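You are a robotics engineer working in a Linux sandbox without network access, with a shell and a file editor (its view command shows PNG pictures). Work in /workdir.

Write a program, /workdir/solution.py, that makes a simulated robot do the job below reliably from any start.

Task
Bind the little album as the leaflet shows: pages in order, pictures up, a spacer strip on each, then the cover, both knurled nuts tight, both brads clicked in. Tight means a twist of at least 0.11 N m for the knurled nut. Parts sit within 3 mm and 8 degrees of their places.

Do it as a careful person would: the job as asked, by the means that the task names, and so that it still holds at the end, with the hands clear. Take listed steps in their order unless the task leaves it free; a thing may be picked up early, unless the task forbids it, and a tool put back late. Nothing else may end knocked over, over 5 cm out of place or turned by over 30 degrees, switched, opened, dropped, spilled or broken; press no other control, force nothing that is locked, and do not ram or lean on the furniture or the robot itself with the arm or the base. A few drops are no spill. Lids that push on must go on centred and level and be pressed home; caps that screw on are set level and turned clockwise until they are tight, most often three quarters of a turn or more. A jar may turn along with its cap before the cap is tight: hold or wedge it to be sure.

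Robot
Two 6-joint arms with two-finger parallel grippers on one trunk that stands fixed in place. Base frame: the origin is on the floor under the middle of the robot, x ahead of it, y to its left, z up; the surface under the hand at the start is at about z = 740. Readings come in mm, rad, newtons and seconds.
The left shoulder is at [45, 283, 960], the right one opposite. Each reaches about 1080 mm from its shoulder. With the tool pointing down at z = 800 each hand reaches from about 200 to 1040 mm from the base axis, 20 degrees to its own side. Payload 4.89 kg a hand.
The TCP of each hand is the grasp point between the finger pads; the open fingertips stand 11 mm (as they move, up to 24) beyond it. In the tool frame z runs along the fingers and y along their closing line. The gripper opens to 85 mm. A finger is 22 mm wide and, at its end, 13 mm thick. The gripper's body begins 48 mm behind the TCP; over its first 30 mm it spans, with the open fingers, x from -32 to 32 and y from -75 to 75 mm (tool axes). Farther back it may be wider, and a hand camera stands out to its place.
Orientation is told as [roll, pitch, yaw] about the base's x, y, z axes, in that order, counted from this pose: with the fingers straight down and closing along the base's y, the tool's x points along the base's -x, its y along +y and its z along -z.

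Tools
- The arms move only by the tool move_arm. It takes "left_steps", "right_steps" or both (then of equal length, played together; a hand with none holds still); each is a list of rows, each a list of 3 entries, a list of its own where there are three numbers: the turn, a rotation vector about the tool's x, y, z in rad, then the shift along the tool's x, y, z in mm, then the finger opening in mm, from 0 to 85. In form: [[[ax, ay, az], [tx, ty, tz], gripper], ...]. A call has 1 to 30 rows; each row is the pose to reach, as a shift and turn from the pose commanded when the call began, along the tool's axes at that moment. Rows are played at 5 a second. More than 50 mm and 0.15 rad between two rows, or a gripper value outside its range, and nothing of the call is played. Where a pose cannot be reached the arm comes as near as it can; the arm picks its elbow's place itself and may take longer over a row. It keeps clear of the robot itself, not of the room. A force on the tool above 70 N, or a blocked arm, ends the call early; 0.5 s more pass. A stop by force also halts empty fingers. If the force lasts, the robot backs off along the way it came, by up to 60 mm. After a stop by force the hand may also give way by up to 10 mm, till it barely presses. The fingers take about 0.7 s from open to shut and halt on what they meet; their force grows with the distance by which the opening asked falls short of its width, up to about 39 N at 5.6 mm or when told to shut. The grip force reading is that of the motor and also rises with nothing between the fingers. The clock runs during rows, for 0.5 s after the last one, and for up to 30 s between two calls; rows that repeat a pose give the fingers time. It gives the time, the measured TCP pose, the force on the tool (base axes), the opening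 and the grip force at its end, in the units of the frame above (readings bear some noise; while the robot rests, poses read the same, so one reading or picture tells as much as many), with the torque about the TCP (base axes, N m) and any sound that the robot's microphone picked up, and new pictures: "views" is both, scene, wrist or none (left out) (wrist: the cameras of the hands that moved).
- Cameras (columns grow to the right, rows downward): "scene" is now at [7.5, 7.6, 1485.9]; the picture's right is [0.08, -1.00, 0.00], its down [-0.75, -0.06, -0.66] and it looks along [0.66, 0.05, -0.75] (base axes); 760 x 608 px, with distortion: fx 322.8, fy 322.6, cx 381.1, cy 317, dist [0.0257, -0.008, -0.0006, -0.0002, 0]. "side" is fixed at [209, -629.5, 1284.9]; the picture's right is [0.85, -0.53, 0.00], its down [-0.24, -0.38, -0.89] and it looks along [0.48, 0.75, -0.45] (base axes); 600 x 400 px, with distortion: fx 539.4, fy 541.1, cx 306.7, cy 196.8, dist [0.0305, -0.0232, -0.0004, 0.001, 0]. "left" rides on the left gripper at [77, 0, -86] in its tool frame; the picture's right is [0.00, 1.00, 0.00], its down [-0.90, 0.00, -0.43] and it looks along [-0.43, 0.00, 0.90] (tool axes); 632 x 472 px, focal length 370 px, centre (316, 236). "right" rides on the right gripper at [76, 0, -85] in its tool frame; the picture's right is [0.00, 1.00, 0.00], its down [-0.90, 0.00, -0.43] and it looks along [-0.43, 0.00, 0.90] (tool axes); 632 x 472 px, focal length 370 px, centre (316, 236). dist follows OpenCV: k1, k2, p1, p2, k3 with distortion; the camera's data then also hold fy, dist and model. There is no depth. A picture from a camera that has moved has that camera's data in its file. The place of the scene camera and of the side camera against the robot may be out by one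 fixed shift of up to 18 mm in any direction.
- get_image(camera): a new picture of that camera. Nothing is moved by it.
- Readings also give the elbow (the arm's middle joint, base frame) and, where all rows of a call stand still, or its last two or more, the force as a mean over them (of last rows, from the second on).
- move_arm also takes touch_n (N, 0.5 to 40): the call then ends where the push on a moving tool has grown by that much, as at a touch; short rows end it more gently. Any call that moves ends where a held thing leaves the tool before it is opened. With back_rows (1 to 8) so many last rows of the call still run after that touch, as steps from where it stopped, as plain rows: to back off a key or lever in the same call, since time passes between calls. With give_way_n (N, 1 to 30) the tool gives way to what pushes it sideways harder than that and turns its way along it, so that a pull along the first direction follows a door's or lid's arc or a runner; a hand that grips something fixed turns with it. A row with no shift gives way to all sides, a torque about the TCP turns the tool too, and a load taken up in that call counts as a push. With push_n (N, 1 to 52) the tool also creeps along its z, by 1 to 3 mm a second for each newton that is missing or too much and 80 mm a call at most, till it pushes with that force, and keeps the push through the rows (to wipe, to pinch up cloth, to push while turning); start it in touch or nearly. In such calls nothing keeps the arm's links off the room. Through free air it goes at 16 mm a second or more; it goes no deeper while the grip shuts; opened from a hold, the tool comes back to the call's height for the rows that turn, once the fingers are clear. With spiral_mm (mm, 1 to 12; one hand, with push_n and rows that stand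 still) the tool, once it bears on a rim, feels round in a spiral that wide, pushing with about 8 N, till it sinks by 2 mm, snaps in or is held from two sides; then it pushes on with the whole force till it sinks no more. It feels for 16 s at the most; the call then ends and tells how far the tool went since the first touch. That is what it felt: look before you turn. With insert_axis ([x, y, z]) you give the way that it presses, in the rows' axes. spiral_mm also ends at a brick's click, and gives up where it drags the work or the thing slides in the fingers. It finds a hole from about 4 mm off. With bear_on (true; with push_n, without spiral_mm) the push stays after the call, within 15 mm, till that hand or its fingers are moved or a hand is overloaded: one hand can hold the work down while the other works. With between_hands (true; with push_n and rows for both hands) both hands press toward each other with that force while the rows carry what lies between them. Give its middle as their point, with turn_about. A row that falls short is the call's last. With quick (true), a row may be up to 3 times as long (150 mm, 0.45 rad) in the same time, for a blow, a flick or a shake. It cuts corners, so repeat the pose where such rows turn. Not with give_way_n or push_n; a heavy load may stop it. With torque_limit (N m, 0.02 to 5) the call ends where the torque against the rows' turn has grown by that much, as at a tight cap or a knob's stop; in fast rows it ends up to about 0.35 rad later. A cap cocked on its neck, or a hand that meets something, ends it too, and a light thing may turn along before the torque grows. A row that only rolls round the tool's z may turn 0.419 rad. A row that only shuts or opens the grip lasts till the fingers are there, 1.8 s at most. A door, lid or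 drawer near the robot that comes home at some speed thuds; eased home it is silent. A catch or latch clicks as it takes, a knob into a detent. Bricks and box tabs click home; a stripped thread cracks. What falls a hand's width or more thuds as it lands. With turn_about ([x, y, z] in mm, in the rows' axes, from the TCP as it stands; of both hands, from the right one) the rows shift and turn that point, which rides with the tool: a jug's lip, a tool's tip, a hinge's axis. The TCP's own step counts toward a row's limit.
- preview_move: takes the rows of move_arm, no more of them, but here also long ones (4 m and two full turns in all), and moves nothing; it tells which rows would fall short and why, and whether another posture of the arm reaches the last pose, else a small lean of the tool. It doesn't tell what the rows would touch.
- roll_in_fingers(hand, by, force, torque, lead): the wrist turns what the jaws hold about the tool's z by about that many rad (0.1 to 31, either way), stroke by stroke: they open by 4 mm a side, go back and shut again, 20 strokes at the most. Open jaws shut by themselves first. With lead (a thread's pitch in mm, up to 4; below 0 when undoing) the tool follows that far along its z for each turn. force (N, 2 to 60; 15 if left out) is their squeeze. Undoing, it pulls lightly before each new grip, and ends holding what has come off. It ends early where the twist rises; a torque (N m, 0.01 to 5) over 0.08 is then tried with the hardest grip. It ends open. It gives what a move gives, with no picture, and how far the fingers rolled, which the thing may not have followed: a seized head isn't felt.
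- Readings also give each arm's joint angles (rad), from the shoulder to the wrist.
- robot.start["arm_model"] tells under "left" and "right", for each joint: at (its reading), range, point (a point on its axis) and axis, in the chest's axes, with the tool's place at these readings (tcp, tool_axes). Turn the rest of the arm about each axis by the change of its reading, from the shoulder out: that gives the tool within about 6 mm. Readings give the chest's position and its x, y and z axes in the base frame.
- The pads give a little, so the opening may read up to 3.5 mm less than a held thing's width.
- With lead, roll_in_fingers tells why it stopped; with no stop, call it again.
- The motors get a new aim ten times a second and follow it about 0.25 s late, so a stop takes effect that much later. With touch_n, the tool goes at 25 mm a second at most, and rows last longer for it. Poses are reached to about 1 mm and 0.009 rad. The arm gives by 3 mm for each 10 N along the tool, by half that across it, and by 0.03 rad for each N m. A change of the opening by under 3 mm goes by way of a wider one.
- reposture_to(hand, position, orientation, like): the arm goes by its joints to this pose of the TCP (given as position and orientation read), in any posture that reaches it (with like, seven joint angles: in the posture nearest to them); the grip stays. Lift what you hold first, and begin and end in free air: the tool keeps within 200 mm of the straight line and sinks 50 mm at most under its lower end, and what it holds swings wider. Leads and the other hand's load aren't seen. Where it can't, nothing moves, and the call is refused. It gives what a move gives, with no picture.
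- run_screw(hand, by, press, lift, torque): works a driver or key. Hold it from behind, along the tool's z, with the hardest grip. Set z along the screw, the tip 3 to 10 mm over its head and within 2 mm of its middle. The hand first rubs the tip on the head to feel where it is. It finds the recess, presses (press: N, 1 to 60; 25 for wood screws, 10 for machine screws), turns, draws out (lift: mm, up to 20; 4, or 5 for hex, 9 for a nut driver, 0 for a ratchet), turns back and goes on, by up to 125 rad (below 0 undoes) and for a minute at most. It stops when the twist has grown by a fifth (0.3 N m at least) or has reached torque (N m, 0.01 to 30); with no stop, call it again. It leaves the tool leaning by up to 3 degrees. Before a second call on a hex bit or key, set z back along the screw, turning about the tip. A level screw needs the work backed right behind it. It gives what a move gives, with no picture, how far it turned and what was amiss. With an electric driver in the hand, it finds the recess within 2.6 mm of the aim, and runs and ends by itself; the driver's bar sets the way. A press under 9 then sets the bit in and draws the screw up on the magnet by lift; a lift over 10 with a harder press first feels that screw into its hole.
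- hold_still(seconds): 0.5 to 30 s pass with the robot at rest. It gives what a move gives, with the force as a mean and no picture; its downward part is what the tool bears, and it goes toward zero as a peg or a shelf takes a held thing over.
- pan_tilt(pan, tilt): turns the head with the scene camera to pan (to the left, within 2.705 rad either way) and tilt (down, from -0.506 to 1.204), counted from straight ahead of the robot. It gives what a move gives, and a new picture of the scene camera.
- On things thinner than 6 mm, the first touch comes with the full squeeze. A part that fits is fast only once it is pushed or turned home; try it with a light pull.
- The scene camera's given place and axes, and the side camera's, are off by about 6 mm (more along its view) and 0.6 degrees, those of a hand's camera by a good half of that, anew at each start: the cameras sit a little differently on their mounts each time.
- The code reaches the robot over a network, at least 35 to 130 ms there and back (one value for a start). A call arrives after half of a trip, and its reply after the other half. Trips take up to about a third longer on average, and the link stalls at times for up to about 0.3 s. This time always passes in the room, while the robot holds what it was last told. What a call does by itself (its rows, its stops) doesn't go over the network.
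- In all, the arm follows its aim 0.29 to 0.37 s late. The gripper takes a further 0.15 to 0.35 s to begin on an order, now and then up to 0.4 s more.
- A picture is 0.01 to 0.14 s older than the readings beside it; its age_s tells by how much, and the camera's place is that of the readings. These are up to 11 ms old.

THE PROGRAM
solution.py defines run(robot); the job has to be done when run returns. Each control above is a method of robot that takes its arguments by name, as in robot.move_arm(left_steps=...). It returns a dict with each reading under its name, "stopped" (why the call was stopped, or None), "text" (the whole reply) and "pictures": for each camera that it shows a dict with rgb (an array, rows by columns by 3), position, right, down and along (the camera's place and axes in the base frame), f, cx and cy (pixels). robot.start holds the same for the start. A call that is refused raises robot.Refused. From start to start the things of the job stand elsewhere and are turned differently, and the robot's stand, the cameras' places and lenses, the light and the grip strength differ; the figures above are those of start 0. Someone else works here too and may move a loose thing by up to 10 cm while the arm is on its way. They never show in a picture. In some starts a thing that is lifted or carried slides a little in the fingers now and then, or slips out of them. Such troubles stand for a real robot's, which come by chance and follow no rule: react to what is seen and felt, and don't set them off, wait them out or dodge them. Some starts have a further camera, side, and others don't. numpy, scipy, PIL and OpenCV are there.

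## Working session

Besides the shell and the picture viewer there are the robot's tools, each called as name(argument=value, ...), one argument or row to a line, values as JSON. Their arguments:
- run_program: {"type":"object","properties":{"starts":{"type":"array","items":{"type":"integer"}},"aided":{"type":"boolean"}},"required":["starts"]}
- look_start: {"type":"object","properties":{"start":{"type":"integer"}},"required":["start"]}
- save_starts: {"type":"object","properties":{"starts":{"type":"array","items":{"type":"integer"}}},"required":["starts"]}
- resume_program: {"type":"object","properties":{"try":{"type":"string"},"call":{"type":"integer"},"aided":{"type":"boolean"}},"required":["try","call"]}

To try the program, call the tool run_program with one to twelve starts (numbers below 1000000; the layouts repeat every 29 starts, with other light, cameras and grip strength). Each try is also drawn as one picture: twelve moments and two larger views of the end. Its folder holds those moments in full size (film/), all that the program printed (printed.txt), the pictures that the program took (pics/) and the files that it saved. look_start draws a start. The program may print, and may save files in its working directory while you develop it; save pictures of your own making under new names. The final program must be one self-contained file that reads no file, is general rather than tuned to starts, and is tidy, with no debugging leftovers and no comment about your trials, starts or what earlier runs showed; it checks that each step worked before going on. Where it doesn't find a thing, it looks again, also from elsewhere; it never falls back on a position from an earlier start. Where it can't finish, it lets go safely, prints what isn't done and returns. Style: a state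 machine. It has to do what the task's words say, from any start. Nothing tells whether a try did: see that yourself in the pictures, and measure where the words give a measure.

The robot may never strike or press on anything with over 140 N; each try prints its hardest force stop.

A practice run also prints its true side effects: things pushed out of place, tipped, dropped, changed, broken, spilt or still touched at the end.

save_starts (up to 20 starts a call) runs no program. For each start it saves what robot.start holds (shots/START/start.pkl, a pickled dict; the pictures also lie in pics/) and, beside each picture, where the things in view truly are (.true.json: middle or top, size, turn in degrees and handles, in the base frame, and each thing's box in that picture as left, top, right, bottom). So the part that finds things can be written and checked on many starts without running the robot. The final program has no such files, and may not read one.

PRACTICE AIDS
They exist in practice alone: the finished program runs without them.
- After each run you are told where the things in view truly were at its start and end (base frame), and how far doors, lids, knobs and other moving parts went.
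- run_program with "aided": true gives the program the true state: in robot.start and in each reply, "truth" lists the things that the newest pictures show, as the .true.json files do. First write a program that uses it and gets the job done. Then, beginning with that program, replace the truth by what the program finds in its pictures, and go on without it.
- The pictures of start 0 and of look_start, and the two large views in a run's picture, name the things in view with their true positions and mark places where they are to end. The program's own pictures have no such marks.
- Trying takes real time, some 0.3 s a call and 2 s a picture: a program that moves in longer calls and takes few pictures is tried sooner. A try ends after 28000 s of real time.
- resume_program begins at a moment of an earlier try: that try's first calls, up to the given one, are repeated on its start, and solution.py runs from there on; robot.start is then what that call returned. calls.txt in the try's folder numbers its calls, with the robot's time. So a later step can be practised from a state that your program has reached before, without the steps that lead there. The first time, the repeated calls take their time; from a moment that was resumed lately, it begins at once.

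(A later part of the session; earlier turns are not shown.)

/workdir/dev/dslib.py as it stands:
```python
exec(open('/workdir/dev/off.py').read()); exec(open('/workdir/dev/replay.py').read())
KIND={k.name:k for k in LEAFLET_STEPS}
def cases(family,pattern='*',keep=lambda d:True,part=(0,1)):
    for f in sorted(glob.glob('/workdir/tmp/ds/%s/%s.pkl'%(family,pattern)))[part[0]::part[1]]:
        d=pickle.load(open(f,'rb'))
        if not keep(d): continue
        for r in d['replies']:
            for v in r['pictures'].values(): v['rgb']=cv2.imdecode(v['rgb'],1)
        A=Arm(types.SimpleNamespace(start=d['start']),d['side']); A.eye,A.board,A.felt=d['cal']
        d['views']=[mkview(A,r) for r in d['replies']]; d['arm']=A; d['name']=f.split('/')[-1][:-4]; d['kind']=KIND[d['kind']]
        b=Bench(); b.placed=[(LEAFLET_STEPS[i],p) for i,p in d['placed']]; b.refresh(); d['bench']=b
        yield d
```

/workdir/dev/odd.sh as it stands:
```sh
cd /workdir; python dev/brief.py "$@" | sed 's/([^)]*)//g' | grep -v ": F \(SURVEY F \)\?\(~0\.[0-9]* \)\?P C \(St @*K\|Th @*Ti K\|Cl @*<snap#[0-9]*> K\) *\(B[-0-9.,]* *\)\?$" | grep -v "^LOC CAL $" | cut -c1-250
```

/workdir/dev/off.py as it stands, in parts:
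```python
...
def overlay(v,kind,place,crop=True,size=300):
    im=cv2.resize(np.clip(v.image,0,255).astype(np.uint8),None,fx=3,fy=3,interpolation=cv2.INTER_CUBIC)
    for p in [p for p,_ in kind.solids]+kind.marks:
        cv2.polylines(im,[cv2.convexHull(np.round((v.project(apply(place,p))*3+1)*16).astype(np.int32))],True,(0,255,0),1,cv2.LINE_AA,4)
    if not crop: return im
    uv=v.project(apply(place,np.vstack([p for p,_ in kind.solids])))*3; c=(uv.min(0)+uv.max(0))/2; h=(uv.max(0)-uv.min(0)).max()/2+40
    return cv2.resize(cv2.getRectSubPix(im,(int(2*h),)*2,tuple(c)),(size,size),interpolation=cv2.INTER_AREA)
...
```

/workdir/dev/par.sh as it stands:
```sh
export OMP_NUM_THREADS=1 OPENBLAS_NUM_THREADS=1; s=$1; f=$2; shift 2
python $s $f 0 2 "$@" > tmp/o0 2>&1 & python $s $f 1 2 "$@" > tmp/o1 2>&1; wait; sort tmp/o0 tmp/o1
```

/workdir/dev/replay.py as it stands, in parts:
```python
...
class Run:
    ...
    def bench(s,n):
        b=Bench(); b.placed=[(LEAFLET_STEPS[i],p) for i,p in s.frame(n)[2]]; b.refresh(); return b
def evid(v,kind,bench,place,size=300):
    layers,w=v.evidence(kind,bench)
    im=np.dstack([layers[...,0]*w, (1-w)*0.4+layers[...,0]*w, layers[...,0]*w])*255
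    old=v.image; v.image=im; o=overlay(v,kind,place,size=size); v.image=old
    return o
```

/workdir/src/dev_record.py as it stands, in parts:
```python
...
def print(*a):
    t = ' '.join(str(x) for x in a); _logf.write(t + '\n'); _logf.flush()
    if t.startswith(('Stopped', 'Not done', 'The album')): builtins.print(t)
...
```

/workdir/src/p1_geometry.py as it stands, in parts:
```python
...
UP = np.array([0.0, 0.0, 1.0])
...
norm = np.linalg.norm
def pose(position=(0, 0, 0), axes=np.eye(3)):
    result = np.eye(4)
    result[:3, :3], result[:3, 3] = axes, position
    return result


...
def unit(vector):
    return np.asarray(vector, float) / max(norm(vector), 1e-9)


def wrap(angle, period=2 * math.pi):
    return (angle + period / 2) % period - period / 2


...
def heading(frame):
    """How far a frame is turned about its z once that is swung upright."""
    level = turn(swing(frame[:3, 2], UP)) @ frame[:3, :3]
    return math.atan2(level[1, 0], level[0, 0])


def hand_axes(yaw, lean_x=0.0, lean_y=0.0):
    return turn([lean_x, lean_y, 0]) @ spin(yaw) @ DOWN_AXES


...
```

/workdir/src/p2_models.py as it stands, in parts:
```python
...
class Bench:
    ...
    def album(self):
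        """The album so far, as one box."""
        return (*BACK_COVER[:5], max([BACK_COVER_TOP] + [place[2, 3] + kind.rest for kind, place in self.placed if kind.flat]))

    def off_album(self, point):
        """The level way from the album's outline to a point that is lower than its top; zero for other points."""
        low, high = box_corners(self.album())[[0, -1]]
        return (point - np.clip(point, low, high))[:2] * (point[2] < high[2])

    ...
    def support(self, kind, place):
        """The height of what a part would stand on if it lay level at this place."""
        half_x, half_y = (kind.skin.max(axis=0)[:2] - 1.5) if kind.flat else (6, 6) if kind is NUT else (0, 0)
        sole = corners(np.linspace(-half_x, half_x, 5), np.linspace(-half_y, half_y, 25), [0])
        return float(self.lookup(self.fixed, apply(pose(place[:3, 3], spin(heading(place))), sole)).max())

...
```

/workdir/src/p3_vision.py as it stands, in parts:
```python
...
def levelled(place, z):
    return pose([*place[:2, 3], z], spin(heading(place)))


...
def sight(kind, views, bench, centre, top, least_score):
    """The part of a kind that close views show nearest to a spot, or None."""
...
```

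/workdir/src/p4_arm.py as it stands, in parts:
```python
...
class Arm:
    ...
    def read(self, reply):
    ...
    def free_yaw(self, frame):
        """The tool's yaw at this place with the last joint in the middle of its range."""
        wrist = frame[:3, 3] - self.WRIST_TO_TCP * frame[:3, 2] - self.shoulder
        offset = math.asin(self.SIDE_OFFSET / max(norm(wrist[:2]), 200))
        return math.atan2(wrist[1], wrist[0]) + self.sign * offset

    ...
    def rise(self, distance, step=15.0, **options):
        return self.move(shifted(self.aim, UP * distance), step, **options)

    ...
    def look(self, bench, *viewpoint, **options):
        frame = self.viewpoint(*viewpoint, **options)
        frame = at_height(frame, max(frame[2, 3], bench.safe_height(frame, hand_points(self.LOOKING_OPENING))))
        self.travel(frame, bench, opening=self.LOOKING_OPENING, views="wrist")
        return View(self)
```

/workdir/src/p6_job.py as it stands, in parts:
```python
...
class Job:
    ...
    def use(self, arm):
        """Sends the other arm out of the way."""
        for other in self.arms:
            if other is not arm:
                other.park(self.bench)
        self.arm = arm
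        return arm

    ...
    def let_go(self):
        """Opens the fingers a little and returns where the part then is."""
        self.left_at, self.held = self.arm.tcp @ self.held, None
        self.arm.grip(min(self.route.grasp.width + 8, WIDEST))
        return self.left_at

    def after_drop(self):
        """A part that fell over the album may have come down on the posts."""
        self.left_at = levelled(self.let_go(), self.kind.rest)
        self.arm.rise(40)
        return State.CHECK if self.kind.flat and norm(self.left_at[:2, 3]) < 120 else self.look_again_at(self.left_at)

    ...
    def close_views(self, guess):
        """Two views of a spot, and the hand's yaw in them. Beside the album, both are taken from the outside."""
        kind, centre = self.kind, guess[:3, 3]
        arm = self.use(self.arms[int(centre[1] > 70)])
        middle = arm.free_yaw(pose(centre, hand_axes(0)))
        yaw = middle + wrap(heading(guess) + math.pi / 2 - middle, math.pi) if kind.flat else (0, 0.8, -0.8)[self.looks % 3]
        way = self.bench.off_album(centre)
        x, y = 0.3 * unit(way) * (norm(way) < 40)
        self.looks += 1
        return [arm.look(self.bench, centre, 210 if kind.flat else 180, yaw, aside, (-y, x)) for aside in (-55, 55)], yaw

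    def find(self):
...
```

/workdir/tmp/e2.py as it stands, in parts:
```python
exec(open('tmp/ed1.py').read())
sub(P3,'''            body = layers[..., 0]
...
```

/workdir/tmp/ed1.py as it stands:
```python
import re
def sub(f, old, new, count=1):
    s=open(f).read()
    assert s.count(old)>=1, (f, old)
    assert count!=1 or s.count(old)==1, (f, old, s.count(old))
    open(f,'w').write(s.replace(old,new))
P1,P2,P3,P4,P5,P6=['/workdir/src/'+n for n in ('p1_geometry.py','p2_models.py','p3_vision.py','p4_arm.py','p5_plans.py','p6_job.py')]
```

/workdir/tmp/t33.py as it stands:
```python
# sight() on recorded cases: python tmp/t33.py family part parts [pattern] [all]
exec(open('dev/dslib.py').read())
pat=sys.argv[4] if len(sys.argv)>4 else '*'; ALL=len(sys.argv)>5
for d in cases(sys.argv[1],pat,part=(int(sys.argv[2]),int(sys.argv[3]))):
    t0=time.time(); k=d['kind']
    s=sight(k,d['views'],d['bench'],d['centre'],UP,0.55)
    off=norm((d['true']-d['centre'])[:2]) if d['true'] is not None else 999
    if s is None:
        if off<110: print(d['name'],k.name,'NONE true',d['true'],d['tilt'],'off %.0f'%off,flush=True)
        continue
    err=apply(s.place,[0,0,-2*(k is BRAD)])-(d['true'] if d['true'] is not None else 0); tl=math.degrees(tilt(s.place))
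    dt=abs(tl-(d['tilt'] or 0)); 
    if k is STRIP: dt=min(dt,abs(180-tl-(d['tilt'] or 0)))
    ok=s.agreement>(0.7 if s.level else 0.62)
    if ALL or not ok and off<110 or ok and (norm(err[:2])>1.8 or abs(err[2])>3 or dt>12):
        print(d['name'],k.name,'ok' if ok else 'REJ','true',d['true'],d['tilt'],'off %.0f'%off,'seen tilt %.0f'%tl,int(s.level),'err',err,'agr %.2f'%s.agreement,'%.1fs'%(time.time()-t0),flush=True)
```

```bash
cd /workdir; sh dev/odd.sh 026_start68; grep -n "" runs/026_start68/log.txt | sed -n '/#22[0-9] /,$p' | cut -c1-220 | head -80
```

```text
== 026_start68
#18 red: F SURVEY F P C LOST#34 K  F ~0.12 ~0.10 P C St K  
#164 green: F P C LOST#174 K  F P C St K  
#201 spacer: F ~0.17 P ASIDE F P C LOST#223 K  F ~0.20 K  F ~0.39 K  F ~0.45 K  F ~0.41 K  F ~1.09 K  F ~0.43 K  F ~0.47 K  F ~0.62 K  F ~0.29 K B0.6,-0.6  F ~0.29 K  F ~0.30 K  F ~0.32 K  F ~0.13 Stopped in PLAN: the spacer strip could not be put in
359:   #220 t536 r n2 g28  [732.2, -304.1, 773.8] [0.0, -0.002, -0.527] w 28.2 0.1 F [0.1, -1.0, -0.1] Tz 0.0 
360:   #221 t538 r n1 g8  [732.2, -304.1, 773.8] [0.0, -0.002, -0.527] w 16.1 26.1 F [-0.2, 0.7, -0.5] Tz -0.03 
361:CARRY spacer strip #222
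362:   #222 t539 r n2 g8  [732.5, -304.2, 798.1] [-0.002, 0.002, -0.527] w 16.1 25.9 F [0.1, -0.2, -0.4] Tz 0.0 
363:   #223 t542 r n9 g30 {'views': 'wrist'} [753.6, 6.1, 839.8] [-0.003, 0.0, -1.571] w 30.0 0.0 F [0.8, -0.5, -0.1] Tz 0.0 ['forced: the held thing left the tool']
364:   #224 t544 r n1 g24  [753.6, 5.8, 839.8] [-0.003, 0.0, -1.571] w 24.0 0.1 F [0.2, 0.4, -0.5] Tz 0.0 
365:   #225 t545 r n3 g24  [752.6, 5.9, 879.8] [-0.002, 0.0, -1.571] w 24.0 0.0 F [0.0, -0.4, -0.1] Tz -0.02 
366:CHECK spacer strip #226
367:   #226 t547 r n2 g0  [755.0, 3.7, 846.1] [0.002, -0.003, -1.579] w 0.3 30.0 F [-0.3, -0.6, -0.7] Tz 0.03 
368:   #227 t550 r n15 g0 {'touch_n': 3} [756.4, 5.1, 822.4] [0.002, -0.003, -1.579] w 0.3 28.8 F [0.6, -0.7, 0.8] Tz 0.01 ['stopped in row 10 (right hand): the force on the tool changed by as much as was asked; the comm
369:   #228 t551 r n5 g0 {'push_n': 8} [756.8, 5.1, 821.8] [0.003, -0.003, -1.579] w 0.3 28.5 F [-1.0, 0.8, 9.7] Tz -0.03 
370:   #229 t553 r n3 g28 {'views': 'wrist'} [751.7, -25.2, 882.0] [0.005, 0.005, -1.58] w 28.0 0.0 F [-0.3, -0.2, -0.5] Tz -0.02 
371: * board [ 0.09 -0.49 -0.   -0.04] 151 1.000
372: * check spacer strip 15.000 [ -7.68 -14.45] -0.060 0.691
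373:FIND spacer strip #230
374:   #230 t559 r n25 g28 {'views': 'wrist'} [700.1, 33.6, 866.9] [0.005, 0.0, 1.567] w 28.0 0.1 F [0.8, -0.7, 0.4] Tz 0.01 
375:   #231 t560 r n4 g28 {'views': 'wrist'} [807.1, 31.1, 868.6] [0.002, 0.0, 1.567] w 28.0 0.0 F [0.2, 0.0, 0.0] Tz 0.01 
376: * seen spacer strip at [ 26.65 -10.73 -21.97] yaw 0.01 tilt 0.20 level False agr 0.98
377:PLAN spacer strip #232
378:CHECK spacer strip #232
379:   #232 t566 r n3 g0  [756.3, 4.7, 845.4] [-0.002, 0.0, 1.567] w 0.1 31.5 F [0.3, 0.0, 0.2] Tz 0.01 
380:   #233 t569 r n15 g0 {'touch_n': 3} [758.9, 7.7, 817.2] [0.0, 0.002, 1.567] w 0.1 31.2 F [-0.7, 0.0, 0.8] Tz 0.01 ['stopped in row 12 (right hand): the force on the tool changed by as much as was asked; the commande
381:   #234 t571 r n5 g0 {'push_n': 8} [757.8, 7.6, 817.0] [0.0, 0.002, 1.567] w 0.1 31.4 F [-3.4, -0.5, 8.2] Tz -0.07 
382:   #235 t572 r n2 g0  [758.1, 7.4, 834.0] [-0.002, 0.0, 1.567] w 0.1 31.1 F [-1.3, 0.0, 0.2] Tz 0.0 
383:   #236 t573 r n3 g28 {'views': 'wrist'} [755.8, 33.9, 885.9] [-0.002, 0.0, 1.567] w 27.9 0.0 F [-0.7, 0.0, -0.1] Tz 0.0 
384: * board [ 0.04 -0.69 -0.    0.02] 97 1.000
385: * check spacer strip 10.200 [-5.84 -3.34] -0.058 0.773
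386:FIND spacer strip #237
387:   #237 t575 r n3 g28 {'views': 'wrist'} [700.9, 32.6, 867.8] [-0.002, 0.0, 1.567] w 27.9 0.0 F [0.3, 0.1, -0.8] Tz 0.03 
388:   #238 t576 r n4 g28 {'views': 'wrist'} [811.0, 33.9, 867.7] [0.0, 0.0, 1.567] w 27.9 0.2 F [1.1, 0.8, -0.4] Tz 0.02 
389: * seen spacer strip at [ 26.4  -11.79 -17.36] yaw 0.05 tilt 0.39 level False agr 0.98
390:PLAN spacer strip #239
391:CHECK spacer strip #239
392:   #239 t581 r n3 g0  [754.0, 4.6, 845.2] [-0.001, -0.009, 1.567] w 0.0 31.0 F [-0.4, -0.4, -0.6] Tz 0.01 
393:   #240 t584 r n15 g0 {'touch_n': 3} [757.2, 5.6, 818.3] [-0.001, -0.007, 1.567] w 0.0 31.2 F [0.7, 0.1, 0.5] Tz 0.05 ['stopped in row 12 (right hand): the force on the tool changed by as much as was asked; the comma
394:   #241 t586 r n5 g0 {'push_n': 8} [756.3, 5.7, 817.4] [0.0, -0.009, 1.567] w 0.0 31.1 F [-2.5, 2.0, 6.9] Tz -0.05 
395:   #242 t587 r n3 g28 {'views': 'wrist'} [755.7, 35.6, 883.5] [0.0, 0.0, 1.567] w 27.6 0.0 F [-0.5, -0.2, 0.5] Tz 0.05 
396: * board [ 0.04 -0.74 -0.    0.1 ] 92 1.000
397: * check spacer strip 10.600 [-5.74 -2.63] -0.056 0.788
398:FIND spacer strip #243
399:   #243 t589 r n3 g28 {'views': 'wrist'} [699.8, 35.0, 866.8] [0.0, 0.0, 1.567] w 27.6 0.1 F [-0.2, -0.1, 0.6] Tz 0.01 
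400:   #244 t591 r n4 g28 {'views': 'wrist'} [812.0, 32.7, 867.1] [0.002, 0.0, 1.567] w 27.6 0.0 F [0.9, 0.5, 0.6] Tz -0.01 
401: * seen spacer strip at [ 26.5 -12.9 -16.3] yaw 0.06 tilt 0.45 level False agr 0.98
402:PLAN spacer strip #245
403:CHECK spacer strip #245
404:   #245 t596 r n3 g0  [757.1, 4.1, 845.8] [-0.002, 0.007, 1.559] w 0.1 31.4 F [-0.1, 0.0, 0.2] Tz 0.01 
405:   #246 t599 r n15 g0 {'touch_n': 3} [755.6, 5.4, 817.4] [0.0, 0.007, 1.559] w 0.1 31.0 F [-1.4, 0.9, 0.9] Tz -0.01 ['stopped in row 12 (right hand): the force on the tool changed by as much as was asked; the command
406:   #247 t601 r n5 g0 {'push_n': 8} [755.7, 5.1, 817.1] [-0.002, 0.009, 1.559] w 0.1 31.4 F [-2.5, -0.8, 7.8] Tz -0.04 
407:   #248 t602 r n3 g28 {'views': 'wrist'} [756.2, 37.3, 882.1] [-0.002, 0.002, 1.559] w 27.8 0.0 F [0.2, 0.1, 0.0] Tz 0.02 
408: * board [-0.01 -0.57 -0.    0.09] 89 1.000
409: * check spacer strip 10.300 [-5.6  -1.91] -0.064 0.786
410:FIND spacer strip #249
411:   #249 t604 r n3 g28 {'views': 'wrist'} [700.4, 33.2, 868.0] [0.0, -0.002, 1.569] w 27.8 0.0 F [-0.9, -0.2, 0.6] Tz -0.02 
412:   #250 t605 r n4 g28 {'views': 'wrist'} [811.7, 34.7, 867.1] [0.0, -0.002, 1.569] w 27.8 0.1 F [0.2, 0.7, 0.3] Tz 0.01 
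413: * seen spacer strip at [ 26.49 -12.25 -16.67] yaw 0.05 tilt 0.41 level False agr 0.98
414:PLAN spacer strip #251
415:CHECK spacer strip #251
416:   #251 t611 r n3 g0  [756.3, 4.8, 845.1] [0.0, -0.002, 1.571] w 0.0 31.4 F [-0.3, 0.6, 0.3] Tz 0.01 
417:   #252 t614 r n15 g0 {'touch_n': 3} [757.1, 4.7, 818.5] [0.0, 0.0, 1.571] w 0.0 31.3 F [1.6, -0.1, 1.0] Tz 0.02 ['stopped in row 12 (right hand): the force on the tool changed by as much as was asked; the commanded 
418:   #253 t616 r n5 g0 {'push_n': 8} [756.1, 4.8, 817.4] [0.001, 0.0, 1.571] w 0.0 31.2 F [-1.8, -0.3, 8.0] Tz -0.04 
419:   #254 t617 r n3 g28 {'views': 'wrist'} [755.4, 36.0, 883.6] [0.0, -0.009, 1.571] w 27.8 0.2 F [0.1, -0.7, 0.0] Tz 0.0 
420: * board [ 0.04 -0.53 -0.    0.14] 94 1.000
421: * check spacer strip 10.600 [-5.55 -1.93] -0.061 0.784
422:FIND spacer strip #255
423:   #255 t618 r n3 g28 {'views': 'wrist'} [698.8, 34.2, 865.3] [0.002, 0.0, 1.569] w 27.8 0.2 F [1.1, 0.7, 0.8] Tz 0.0 
424:   #256 t620 r n4 g28 {'views': 'wrist'} [811.2, 33.8, 866.7] [0.002, 0.0, 1.571] w 27.8 0.0 F [0.7, 0.0, -0.1] Tz 0.02 
425: * seen spacer strip at [24.57 -8.88 -9.06] yaw -0.06 tilt 1.09 level False agr 0.96
426:PLAN spacer strip #257
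427:CHECK spacer strip #257
428:   #257 t625 r n3 g0  [756.4, 5.1, 844.3] [0.002, 0.0, 1.56] w 0.1 31.2 F [-0.2, 0.0, 0.3] Tz 0.0 
429:   #258 t628 r n15 g0 {'touch_n': 3} [756.2, 3.3, 818.0] [0.003, 0.002, 1.56] w 0.1 31.4 F [-0.3, 0.3, 0.3] Tz -0.01 ['stopped in row 12 (right hand): the force on the tool changed by as much as was asked; the comman
430:   #259 t630 r n5 g0 {'push_n': 8} [756.7, 3.3, 817.7] [0.003, 0.003, 1.56] w 0.1 31.8 F [-2.7, -1.5, 8.1] Tz -0.02 
431:   #260 t631 r n2 g0  [756.6, 3.2, 835.1] [0.002, 0.0, 1.56] w 0.1 31.0 F [-0.4, 0.7, 0.1] Tz -0.03 
432:   #261 t633 r n3 g28 {'views': 'wrist'} [755.9, 34.7, 886.4] [-0.002, 0.0, 1.562] w 28.0 0.1 F [-0.2, 0.0, -0.7] Tz 0.03 
433: * board [ 0.23 -0.54 -0.    0.11] 95 1.000
434: * check spacer strip 10.900 [-5.31 -1.28] -0.066 0.780
435:FIND spacer strip #262
436:   #262 t634 r n3 g28 {'views': 'wrist'} [699.1, 32.3, 866.8] [-0.002, 0.0, 1.571] w 28.0 0.1 F [-0.5, -0.2, 0.2] Tz 0.0 
437:   #263 t636 r n4 g28 {'views': 'wrist'} [811.2, 35.4, 867.1] [-0.002, 0.0, 1.571] w 28.0 0.1 F [0.0, -0.2, 0.4] Tz 0.02 
438: * seen spacer strip at [ 26.79 -12.04 -17.38] yaw 0.04 tilt 0.43 level False agr 0.98
```

```bash
cd /workdir; ls tmp/ds/*/ | head -20; for f in strip page nut brad; do ls tmp/ds/$f | wc -l; done; ls tmp/ds/strip | grep 026_start68; cat dev/collect.py; cat dev/off.py; cat dev/replay.py
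```

```text
tmp/ds/brad/:
018_start32_0360.pkl
018_start32_0375.pkl
018_start40_0398.pkl
018_start40_0414.pkl
018_start77_0372.pkl
018_start77_0387.pkl
019_start33_0026.pkl
019_start33_0028.pkl
020_start33_0451.pkl
020_start33_0469.pkl
020_start41_0385.pkl
020_start41_0401.pkl
020_start44_0415.pkl
020_start44_0433.pkl
020_start51_0430.pkl
020_start51_0449.pkl
020_start51_0463.pkl
021_start31_0583.pkl
021_start31_0595.pkl
325
254
168
88
026_start68_0061.pkl
026_start68_0104.pkl
026_start68_0144.pkl
026_start68_0201.pkl
026_start68_0213.pkl
026_start68_0230.pkl
026_start68_0237.pkl
026_start68_0243.pkl
026_start68_0249.pkl
026_start68_0255.pkl
026_start68_0262.pkl
026_start68_0268.pkl
026_start68_0274.pkl
026_start68_0281.pkl
026_start68_0287.pkl
026_start68_0293.pkl
026_start68_0299.pkl
026_start68_0305.pkl
# collect the pairs of close views of every FIND step of recorded runs, with the truth: python dev/collect.py 'runs/02*'
exec(open('dev/off.py').read()); exec(open('dev/replay.py').read())
import os,re
KIND={k.name:k for k in LEAFLET_STEPS}
for d in sorted(sum([glob.glob(a) for a in sys.argv[1:]],[])):
    name=os.path.basename(d)
    if not glob.glob(d+'/calls*.pkl') or not os.path.exists(d+'/frames.pkl'): continue
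    try: R=Run(name)
    except Exception as e: print(name,e); continue
    last=[]; count=0
    for l in open(d+'/log.txt'):
        m=re.match(r"   #(\d+) .*'views'",l)
        if m: last.append(int(m.group(1)))
        m=re.match(r" \* seen (\w+ \w+) ",l)
        if m and m.group(1) in KIND:
            kind=KIND[m.group(1)]; ns=last[-2:]
            try: A=R.arm(ns[0]); views=[R.view(n) for n in ns]
            except Exception as e: continue
            c=np.mean([apply(v.hand,A.eye[:3,3]+(210 if kind.flat else 180)*np.array([-0.22,0,0.975])+[0,a,0]) for v,a in zip(views,(-55,55))],axis=0)
            T=[t for n in ns for t in R.C[n][2].get('truth') or [] if t['name']==kind.name]
            placed=R.frame(ns[0])[2]
            T=[t for t in T if all(LEAFLET_STEPS[i] is not kind or norm(apply(inv(A.board),t['centre'])-p[:3,3])>4.5 for i,p in placed)]
            t=min(T,key=lambda t:norm((apply(inv(A.board),t['centre'])-c)[:2])) if T else None
            out=dict(run=name,ns=ns,kind=kind.name,side=A.side,start={**R.C[0][2],'pictures':{k:{**v,'rgb':None} for k,v in R.C[0][2]['pictures'].items()}},cal=(A.eye,A.board,A.felt),
                replies=[{**r,'pictures':{k:{**v,'rgb':cv2.imencode('.png',v['rgb'])[1]} for k,v in r['pictures'].items()}} for r in (R.C[n][2] for n in ns)],
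                placed=placed,centre=c,true=t and apply(inv(A.board),t['centre']),tilt=t and t['tilt'],yaw=t and t['yaw'],line=l)
            os.makedirs('tmp/ds/'+kind.family,exist_ok=True)
            pickle.dump(out,open('tmp/ds/%s/%s_%04d.pkl'%(kind.family,name,ns[0]),'wb')); count+=1
    print(name,count,end='; ',flush=True)
import sys,glob,time,pickle,types
sys.path.insert(0,'/workdir/dev')
from rec import *
exec(''.join(open(f).read() for f in sorted(glob.glob('/workdir/src/p[1-9]*.py'))))
np.set_printoptions(suppress=True,linewidth=200,precision=2)
def mkview(arm,r): arm.read(r); return View(arm)
def truths(C):
    known={}
    for n,kw,r,tag in C:
        for t in r.get('truth') or []: known[t['name']]=t
    return np.array(known['purple page']['centre'])+[32,-152,-12.]
def overlay(v,kind,place,crop=True,size=300):
    im=cv2.resize(np.clip(v.image,0,255).astype(np.uint8),None,fx=3,fy=3,interpolation=cv2.INTER_CUBIC)
    for p in [p for p,_ in kind.solids]+kind.marks:
        cv2.polylines(im,[cv2.convexHull(np.round((v.project(apply(place,p))*3+1)*16).astype(np.int32))],True,(0,255,0),1,cv2.LINE_AA,4)
    if not crop: return im
    uv=v.project(apply(place,np.vstack([p for p,_ in kind.solids])))*3; c=(uv.min(0)+uv.max(0))/2; h=(uv.max(0)-uv.min(0)).max()/2+40
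    return cv2.resize(cv2.getRectSubPix(im,(int(2*h),)*2,tuple(c)),(size,size),interpolation=cv2.INTER_AREA)
def dataset(fam):
    D=pickle.load(open(f'/workdir/tmp/data_{fam}.pkl','rb'))
    for d in D:
        A=Arm(types.SimpleNamespace(start=d['start']),d['side']); A.eye,A.board,A.felt=d['cal']
        d['views']=[mkview(A,r) for r in d['replies']]
    return D
def cropat(v,im,c,r,size=200):
    uv=v.project(c); h=int(r*v.focal/norm(c-v.camera[:3,3]))
    return cv2.resize(cv2.getRectSubPix(im,(2*h,2*h),tuple(uv)),(size,size),interpolation=cv2.INTER_NEAREST)
# exec after dev/off.py: rebuild the views of a recorded run
class Run:
    def __init__(s, name):
        s.dir='/workdir/runs/'+name; s.C=load(s.dir); s.F=pickle.load(open(s.dir+'/frames.pkl','rb'))
    def frame(s, n):
        return [f for f in s.F if f[0]<=n][-1]
    def arm(s, n, side=None):
        name,kw,r,tag=s.C[n]; side=side or ('left' if 'left_steps' in kw else 'right')
        A=Arm(types.SimpleNamespace(start=s.C[0][2]),side)
        for sd,eye,board,felt in s.frame(n)[1]:
            if sd==side: A.eye=eye; A.rebase(board); A.felt=felt
        A.read(r); A.aim=A.tcp.copy()
        return A
    def view(s,n): return View(s.arm(n))
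    def bench(s,n):
        b=Bench(); b.placed=[(LEAFLET_STEPS[i],p) for i,p in s.frame(n)[2]]; b.refresh(); return b
def evid(v,kind,bench,place,size=300):
    layers,w=v.evidence(kind,bench)
    im=np.dstack([layers[...,0]*w, (1-w)*0.4+layers[...,0]*w, layers[...,0]*w])*255
    old=v.image; v.image=im; o=overlay(v,kind,place,size=size); v.image=old
    return o
```

```bash
cd /workdir; python dev/rec.py runs/026_start68 2 0.8 - 230 231 255 256; sh dev/par.sh tmp/t33.py strip '026_start68*' all
```

```text
026_start68_0061 spacer strip ok true [ 112.42 -267.55    1.9 ] 0 off 2 seen tilt 0 1 err [-0.07  0.15  0.1 ] agr 0.97 1.8s
026_start68_0104 spacer strip ok true [  24.6  -306.97    1.9 ] 0 off 2 seen tilt 0 1 err [-0.1   0.36  0.1 ] agr 0.96 1.7s
026_start68_0144 spacer strip ok true [  98.07 -357.62    1.9 ] 0 off 1 seen tilt 0 1 err [-0.67  0.65  0.1 ] agr 0.96 2.0s
026_start68_0201 spacer strip ok true [  -3.8  -382.16   -1.1 ] 7 off 4 seen tilt 10 0 err [-0.46  0.38  0.83] agr 0.96 2.2s
026_start68_0213 spacer strip ok true [  -0.18 -309.14    1.9 ] 0 off 1 seen tilt 0 1 err [ 0.34 -0.02  0.1 ] agr 0.98 2.2s
026_start68_0230 spacer strip ok true [ 11.34 -29.07  38.9 ] 51 off 29 seen tilt 52 0 err [ 1.22 25.21 -1.17] agr 0.91 3.4s
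026_start68_0237 spacer strip ok true [ 12.34 -29.07  38.9 ] 50 off 30 seen tilt 50 0 err [-0.22  0.1   1.04] agr 0.97 3.2s
026_start68_0243 spacer strip ok true [ 12.34 -29.07  38.9 ] 49 off 31 seen tilt 50 0 err [ 1.44 24.92 -0.55] agr 0.92 2.7s
026_start68_0249 spacer strip ok true [ 12.34 -29.07  38.9 ] 49 off 31 seen tilt 50 0 err [ 1.28 17.51  0.42] agr 0.91 3.0s
026_start68_0255 spacer strip ok true [ 12.34 -29.07  38.9 ] 49 off 31 seen tilt 50 0 err [ 1.77 25.1  -0.91] agr 0.92 2.7s
026_start68_0262 spacer strip ok true [ 12.34 -29.07  38.9 ] 49 off 31 seen tilt 49 0 err [-0.12  0.23  0.63] agr 0.98 3.5s
026_start68_0268 spacer strip ok true [ 12.34 -29.07  38.9 ] 49 off 31 seen tilt 50 0 err [ 0.95 24.79 -1.77] agr 0.93 2.6s
026_start68_0274 spacer strip ok true [ 11.34 -28.07  38.9 ] 49 off 32 seen tilt 49 0 err [-0.43 -0.44  0.87] agr 0.98 3.5s
026_start68_0281 spacer strip ok true [ 11.34 -29.07  38.9 ] 49 off 31 seen tilt 50 0 err [ 1.52 18.88  0.65] agr 0.91 3.0s
026_start68_0287 spacer strip ok true [ 11.73 -28.47  38.9 ] 49 off 32 seen tilt 49 0 err [-0.16  0.08  0.98] agr 0.98 3.5s
026_start68_0293 spacer strip ok true [ 11.73 -28.47  38.9 ] 49 off 31 seen tilt 50 0 err [ 1.69 24.41 -1.1 ] agr 0.92 2.7s
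026_start68_0299 spacer strip ok true [ 11.72 -27.47  38.9 ] 50 off 30 seen tilt 50 0 err [ 0.28 -0.67  1.29] agr 0.98 3.7s
026_start68_0305 spacer strip ok true [ 10.72 -27.47  38.9 ] 49 off 30 seen tilt 49 0 err [-0.29  0.04  1.16] agr 0.98 3.1s
```

View /workdir/tmp/m.png

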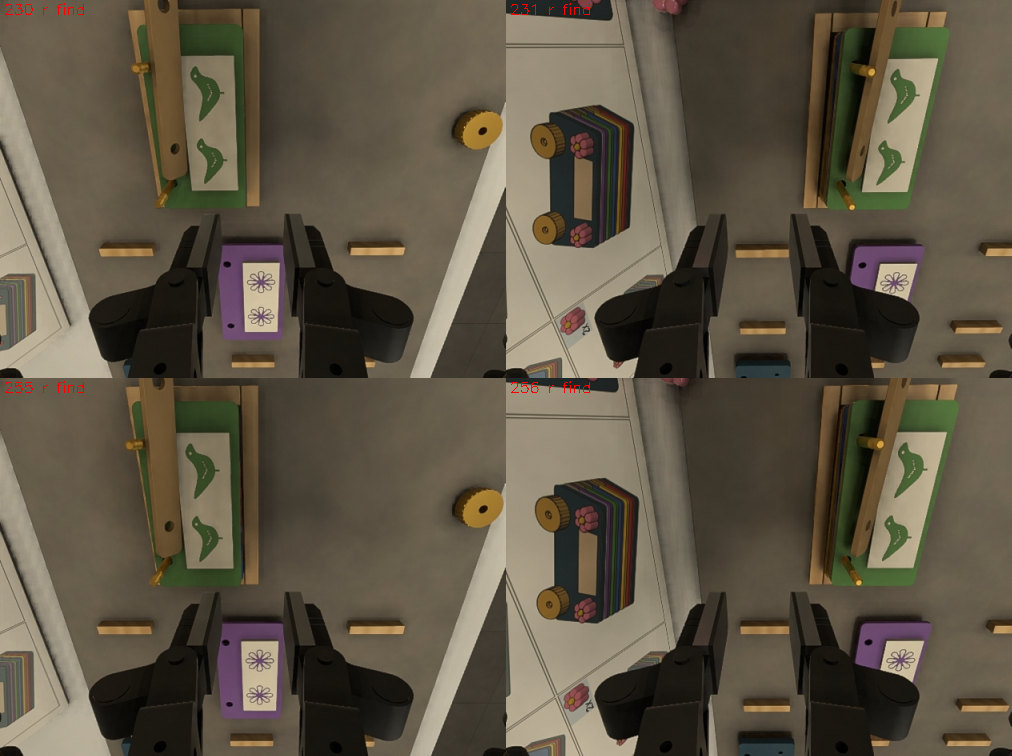

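```bash
cd /workdir; cat > tmp/e60.py <<'EOF'
exec(open('tmp/ed1.py').read())
sub(P6,'''        """Two views of a spot, and the hand's yaw in them. Beside the album, both are taken from the outside."""
        kind, centre = self.kind, guess[:3, 3]
        arm = self.use(self.arms[int(centre[1] > 70)])
        middle = arm.free_yaw(pose(centre, hand_axes(0)))
        yaw = middle + wrap(heading(guess) + math.pi / 2 - middle, math.pi) if kind.flat else (0, 0.8, -0.8)[self.looks % 3]
        way = self.bench.off_album(centre)
        x, y = 0.3 * unit(way) * (norm(way) < 40)
        self.looks += 1
        return [arm.look(self.bench, centre, 210 if kind.flat else 180, yaw, aside, (-y, x)) for aside in (-55, 55)], yaw
''','''        """Two views of a spot, each time from other places, and the hand's yaw in them.

        Beside the album, both are taken from the outside."""
        kind, centre = self.kind, guess[:3, 3]
        arm = self.use(self.arms[int(centre[1] > 70)])
        if kind.flat:
            middle = arm.free_yaw(pose(centre, hand_axes(0)))
            distance, askew = ((210, 0), (230, 0), (220, 0.25), (240, -0.25))[self.looks % 4]
            yaw = middle + wrap(heading(guess) + math.pi / 2 - middle, math.pi) + askew
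        else:
            distance, yaw = 180, (0, 0.8, -0.8)[self.looks % 3]
        way = self.bench.off_album(centre)
        x, y = 0.3 * unit(way) * (norm(way) < 40)
        self.looks += 1
        return [arm.look(self.bench, centre, distance, yaw, aside, (-y, x)) for aside in (-55, 55)], yaw
''')
sub(P6,'''        self.left_at = levelled(self.let_go(), self.kind.rest)
        self.arm.rise(40)
''','''        place = self.let_go()
        self.left_at = levelled(place, min(self.bench.support(self.kind, place), self.bench.album()[5]) + self.kind.rest)
        self.arm.rise(40)
''')
EOF
python tmp/e60.py; (time sh dev/par.sh tmp/t33.py strip '02[0-6]*') 2>&1 | tail -60
```

```text
021_start43_0103 spacer strip ok true [ 44.76 -18.01   3.9 ] 18 off 3 seen tilt 0 1 err [0.2  0.18 2.8 ] agr 0.90 2.9s
026_start68_0230 spacer strip ok true [ 11.34 -29.07  38.9 ] 51 off 29 seen tilt 52 0 err [ 1.22 25.21 -1.17] agr 0.91 3.0s
026_start68_0243 spacer strip ok true [ 12.34 -29.07  38.9 ] 49 off 31 seen tilt 50 0 err [ 1.44 24.92 -0.55] agr 0.92 2.9s
026_start68_0249 spacer strip ok true [ 12.34 -29.07  38.9 ] 49 off 31 seen tilt 50 0 err [ 1.28 17.51  0.42] agr 0.91 3.7s
026_start68_0255 spacer strip ok true [ 12.34 -29.07  38.9 ] 49 off 31 seen tilt 50 0 err [ 1.77 25.1  -0.91] agr 0.92 3.0s
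026_start68_0268 spacer strip ok true [ 12.34 -29.07  38.9 ] 49 off 31 seen tilt 50 0 err [ 0.95 24.79 -1.77] agr 0.93 2.8s
026_start68_0281 spacer strip ok true [ 11.34 -29.07  38.9 ] 49 off 31 seen tilt 50 0 err [ 1.52 18.88  0.65] agr 0.91 3.1s
026_start68_0293 spacer strip ok true [ 11.73 -28.47  38.9 ] 49 off 31 seen tilt 50 0 err [ 1.69 24.41 -1.1 ] agr 0.92 2.9s
026_start71_0266 spacer strip NONE true [  8.97 -81.07  26.  ] 26 off 82
026_start72_0331 spacer strip ok true [-41.72  38.9    4.8 ] 23 off 74 seen tilt 0 1 err [0.71 0.07 1.9 ] agr 0.95 7.5s
026_start72_0333 spacer strip ok true [-41.72  38.9    4.8 ] 23 off 2 seen tilt 0 1 err [-1.11  0.47  1.9 ] agr 0.95 1.6s
026_start78_0062 spacer strip ok true [-54.6  -27.36   3.9 ] 17 off 1 seen tilt 0 1 err [ 0.2  0.3 -1.9] agr 0.93 2.1s

real	6m2.502s
user	11m2.672s
sys	0m3.383s
```

```bash
cd /workdir; (time sh dev/par.sh tmp/t33.py page '02[1-6]*') 2>&1 | tail -40
```

```text
026_start60_0221 green page ok true [-58.83  75.92  14.9 ] 26 off 99 seen tilt 24 0 err [ 2.14  0.86 -2.27] agr 0.89 9.4s
026_start72_0185 blue page ok true [-3.16  7.87 41.8 ] 45 off 9 seen tilt 44 0 err [ 2.75  0.5  -2.46] agr 0.85 4.6s
026_start78_0189 blue page NONE true [35.59 84.29 32.9 ] 33 off 92
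026_start86_0153 blue page NONE true [20.82 66.89 38.1 ] 40 off 71

real	4m32.818s
user	8m26.588s
sys	0m3.961s
```

```bash
cd /workdir; (time sh dev/par.sh tmp/t33.py nut '02[0-6]*') 2>&1 | tail -60; sh dev/odd.sh 026_start71 026_start78 026_start86
```

```text
021_start35_0633 knurled nut ok true [ 20.7  -35.41  52.8 ] 180 off 1 seen tilt 167 0 err [-0.32 -0.99 -2.28] agr 0.93 1.3s
021_start35_0724 knurled nut ok true [ 19.7 -35.4  52.8] 180 off 1 seen tilt 166 0 err [ 0.31 -0.78 -1.72] agr 0.93 1.2s
021_start35_0814 knurled nut ok true [ 19.7 -35.4  52.8] 180 off 0 seen tilt 168 0 err [ 0.39 -0.93 -1.94] agr 0.93 1.3s
021_start35_0903 knurled nut ok true [ 19.7 -36.4  52.8] 180 off 0 seen tilt 149 0 err [ 1.23  0.6  -0.54] agr 0.93 1.3s
021_start35_0906 knurled nut ok true [ 19.7 -36.4  52.8] 180 off 2 seen tilt 168 0 err [-0.03 -0.28 -1.85] agr 0.94 1.3s
021_start35_0996 knurled nut ok true [ 19.7 -36.4  52.8] 180 off 1 seen tilt 165 0 err [ 0.23 -0.08 -1.39] agr 0.93 1.6s
021_start35_1087 knurled nut ok true [ 19.7 -36.4  52.8] 180 off 0 seen tilt 165 0 err [-0.09 -0.1  -1.85] agr 0.94 1.6s
021_start35_1177 knurled nut ok true [ 19.7 -36.4  52.8] 180 off 0 seen tilt 167 0 err [ 0.48 -0.37 -2.41] agr 0.93 1.1s
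021_start35_1356 knurled nut ok true [ 19.7 -36.4  52.8] 180 off 0 seen tilt 148 0 err [ 1.31  0.61 -0.59] agr 0.94 1.2s
021_start35_1359 knurled nut ok true [ 19.7 -36.4  52.8] 180 off 1 seen tilt 167 0 err [ 0.28 -0.08 -1.65] agr 0.93 1.4s
021_start43_0454 knurled nut ok true [70.35 52.6   5.9 ] 0 off 5 seen tilt 13 0 err [-0.45 -0.17  1.77] agr 0.93 1.4s
022_start42_0026 knurled nut ok true [-66.67 -59.81   5.8 ] 0 off 3 seen tilt 14 0 err [-0.23  0.65  1.6 ] agr 0.95 1.3s
025_start85_0313 knurled nut REJ true [-89.15   9.61   6.  ] 0 off 1 seen tilt 14 0 err [ 1.23  0.68 -2.51] agr 0.44 0.7s
026_start71_0406 knurled nut NONE true [  3.97 -91.07   6.  ] 180 off 93
026_start71_0416 knurled nut NONE true [  3.97 -91.07   6.  ] 180 off 3
026_start72_0408 knurled nut ok true [86.19 59.47  5.8 ] 0 off 43 seen tilt 20 0 err [1.23 0.18 1.27] agr 0.94 1.3s
026_start78_0368 knurled nut REJ true [  0.61 -80.14   5.9 ] 0 off 0 seen tilt 85 0 err [-0.14 -1.08  5.39] agr 0.04 0.9s
026_start86_0393 knurled nut REJ true [-2.1  -2.13 53.1 ] 0 off 44 seen tilt 0 1 err [ 0.56  0.65 -0.8 ] agr 0.62 1.2s

real	1m53.103s
user	3m37.601s
sys	0m1.293s
== 026_start71
#66 yellow: F P C LOST#76 K  F ~0.32 ~0.31 P C St K  
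#104 spacer: F P C LOST#115 K  F P C St K  
#237 spacer: F ~0.29 P ASIDE F P C LOST#259 K  F F F SURVEY F ~0.45 P ASIDE F P C St @K  
#396 knurle: F P C LOST#403 F F SURVEY F F SURVEY F P F P ASIDE F P F P F P ASIDE F ~1.46 P ASIDE F P C Th @Ti K B0.1,1.3  
#577 daisy: FIN The album is bound. cpu 152.249725955 
== 026_start78
#46 spacer: F P C LOST#53 K  F ~0.43 P ASIDE F P C St @K  
#93 yellow: F P C LOST#104 K  F ~0.41 ~0.39 P F ~0.39 P C St K  
#141 spacer: F P C LOST#147 K  F P C St @K  
#171 blue: F P C LOST#181 K  F F SURVEY F ~0.58 P C St @K B-2.2,1.1  
#214 spacer: F F ~0.11 P ASIDE F P C St @K  
#348 knurle: F SURVEY F P C LOST#363 F ~1.48 F P C Th Ti K  
#431 knurle: F SURVEY F P C LOST#447 F P C Th @Ti K  
#514 daisy: F ~0.53 P C LOST#521 F P F ~0.54 ~0.53 P ASIDE F ~0.53 P C Cl <snap#559> K  
#566 daisy: F SURVEY F ~2.95 P ASIDE F ~1.54 P ASIDE F ~2.91 P ASIDE F ~1.50 P ASIDE F ~0.52 P C LOST#634 F ~0.52 P C Cl <snap#651> K  
#658 daisy: FIN The album is bound. cpu 187.751449176 
== 026_start86
#77 spacer: F P ASIDE F P C LOST#97 K  F ~1.05 ~1.05 P ASIDE F P C St @K  
#135 blue: F P C LOST#144 K  F F SURVEY F ~0.69 P C St @K  
#255 spacer: F ~0.28 P ASIDE F P C St K  
#305 knurle: F SURVEY F P C LOST#321 F P C Th Ti K  
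#384 knurle: F P C LOST#390 F P C Th Ti K  
#469 daisy: F ~0.59 P C LOST#477 F ~1.51 ~1.51 P ASIDE F ~1.58 P ASIDE F ~0.50 F SURVEY F F SURVEY F ~0.39 P F ~0.75 F SURVEY F P C ASIDE F ~0.46 P C Cl @@ASIDE F F SURVEY F SURVEY Stopped in SURVEY: no daisy brad was found GIVEUP cpu 172.77618132700
```

```bash
cd /workdir; cat > tmp/t60.py <<'EOF'
exec(open('dev/dslib.py').read())
rows=[]
for pat in sys.argv[2:]:
  for d in cases(sys.argv[1],pat):
    k=d['kind']; row=[]
    s=sight(k,d['views'],d['bench'],d['centre'],UP,0.55)
    pl=s.place if s else pose(d['true'])
    for v in d['views']:
        row.append(cv2.resize(np.clip(v.image,0,255).astype(np.uint8),(335,250),interpolation=cv2.INTER_AREA))
        row.append(overlay(v,k,pl,size=250)); row.append(evid(v,k,d['bench'],pl,250))
    print(d['name'],d['true'],d['tilt'],s and s.agreement,d['line'])
    rows.append(np.hstack(row))
cv2.imwrite('tmp/m.png',np.vstack(rows)[...,::-1])
EOF
python tmp/t60.py nut 025_start85_0313 026_start71_0416 026_start78_0368 026_start86_0393
```

```text
025_start85_0313 [-89.15   9.61   6.  ] 0 0.44102275371551514  * seen knurled nut at [-87.93  10.28   3.47] yaw -0.00 tilt 0.24 level False agr 0.44

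026_start71_0416 [  3.97 -91.07   6.  ] 180 None  * seen knurled nut None

026_start78_0368 [  0.61 -80.14   5.9 ] 0 0.036534640938043594  * seen knurled nut at [  0.47 -81.22  11.29] yaw -0.00 tilt 1.48 level False agr 0.04

026_start86_0393 [-2.1  -2.13 53.1 ] 0 0.6219204068183899  * seen knurled nut at [-1.55 -1.48 52.3 ] yaw 0.00 tilt 0.00 level True agr 0.62
```

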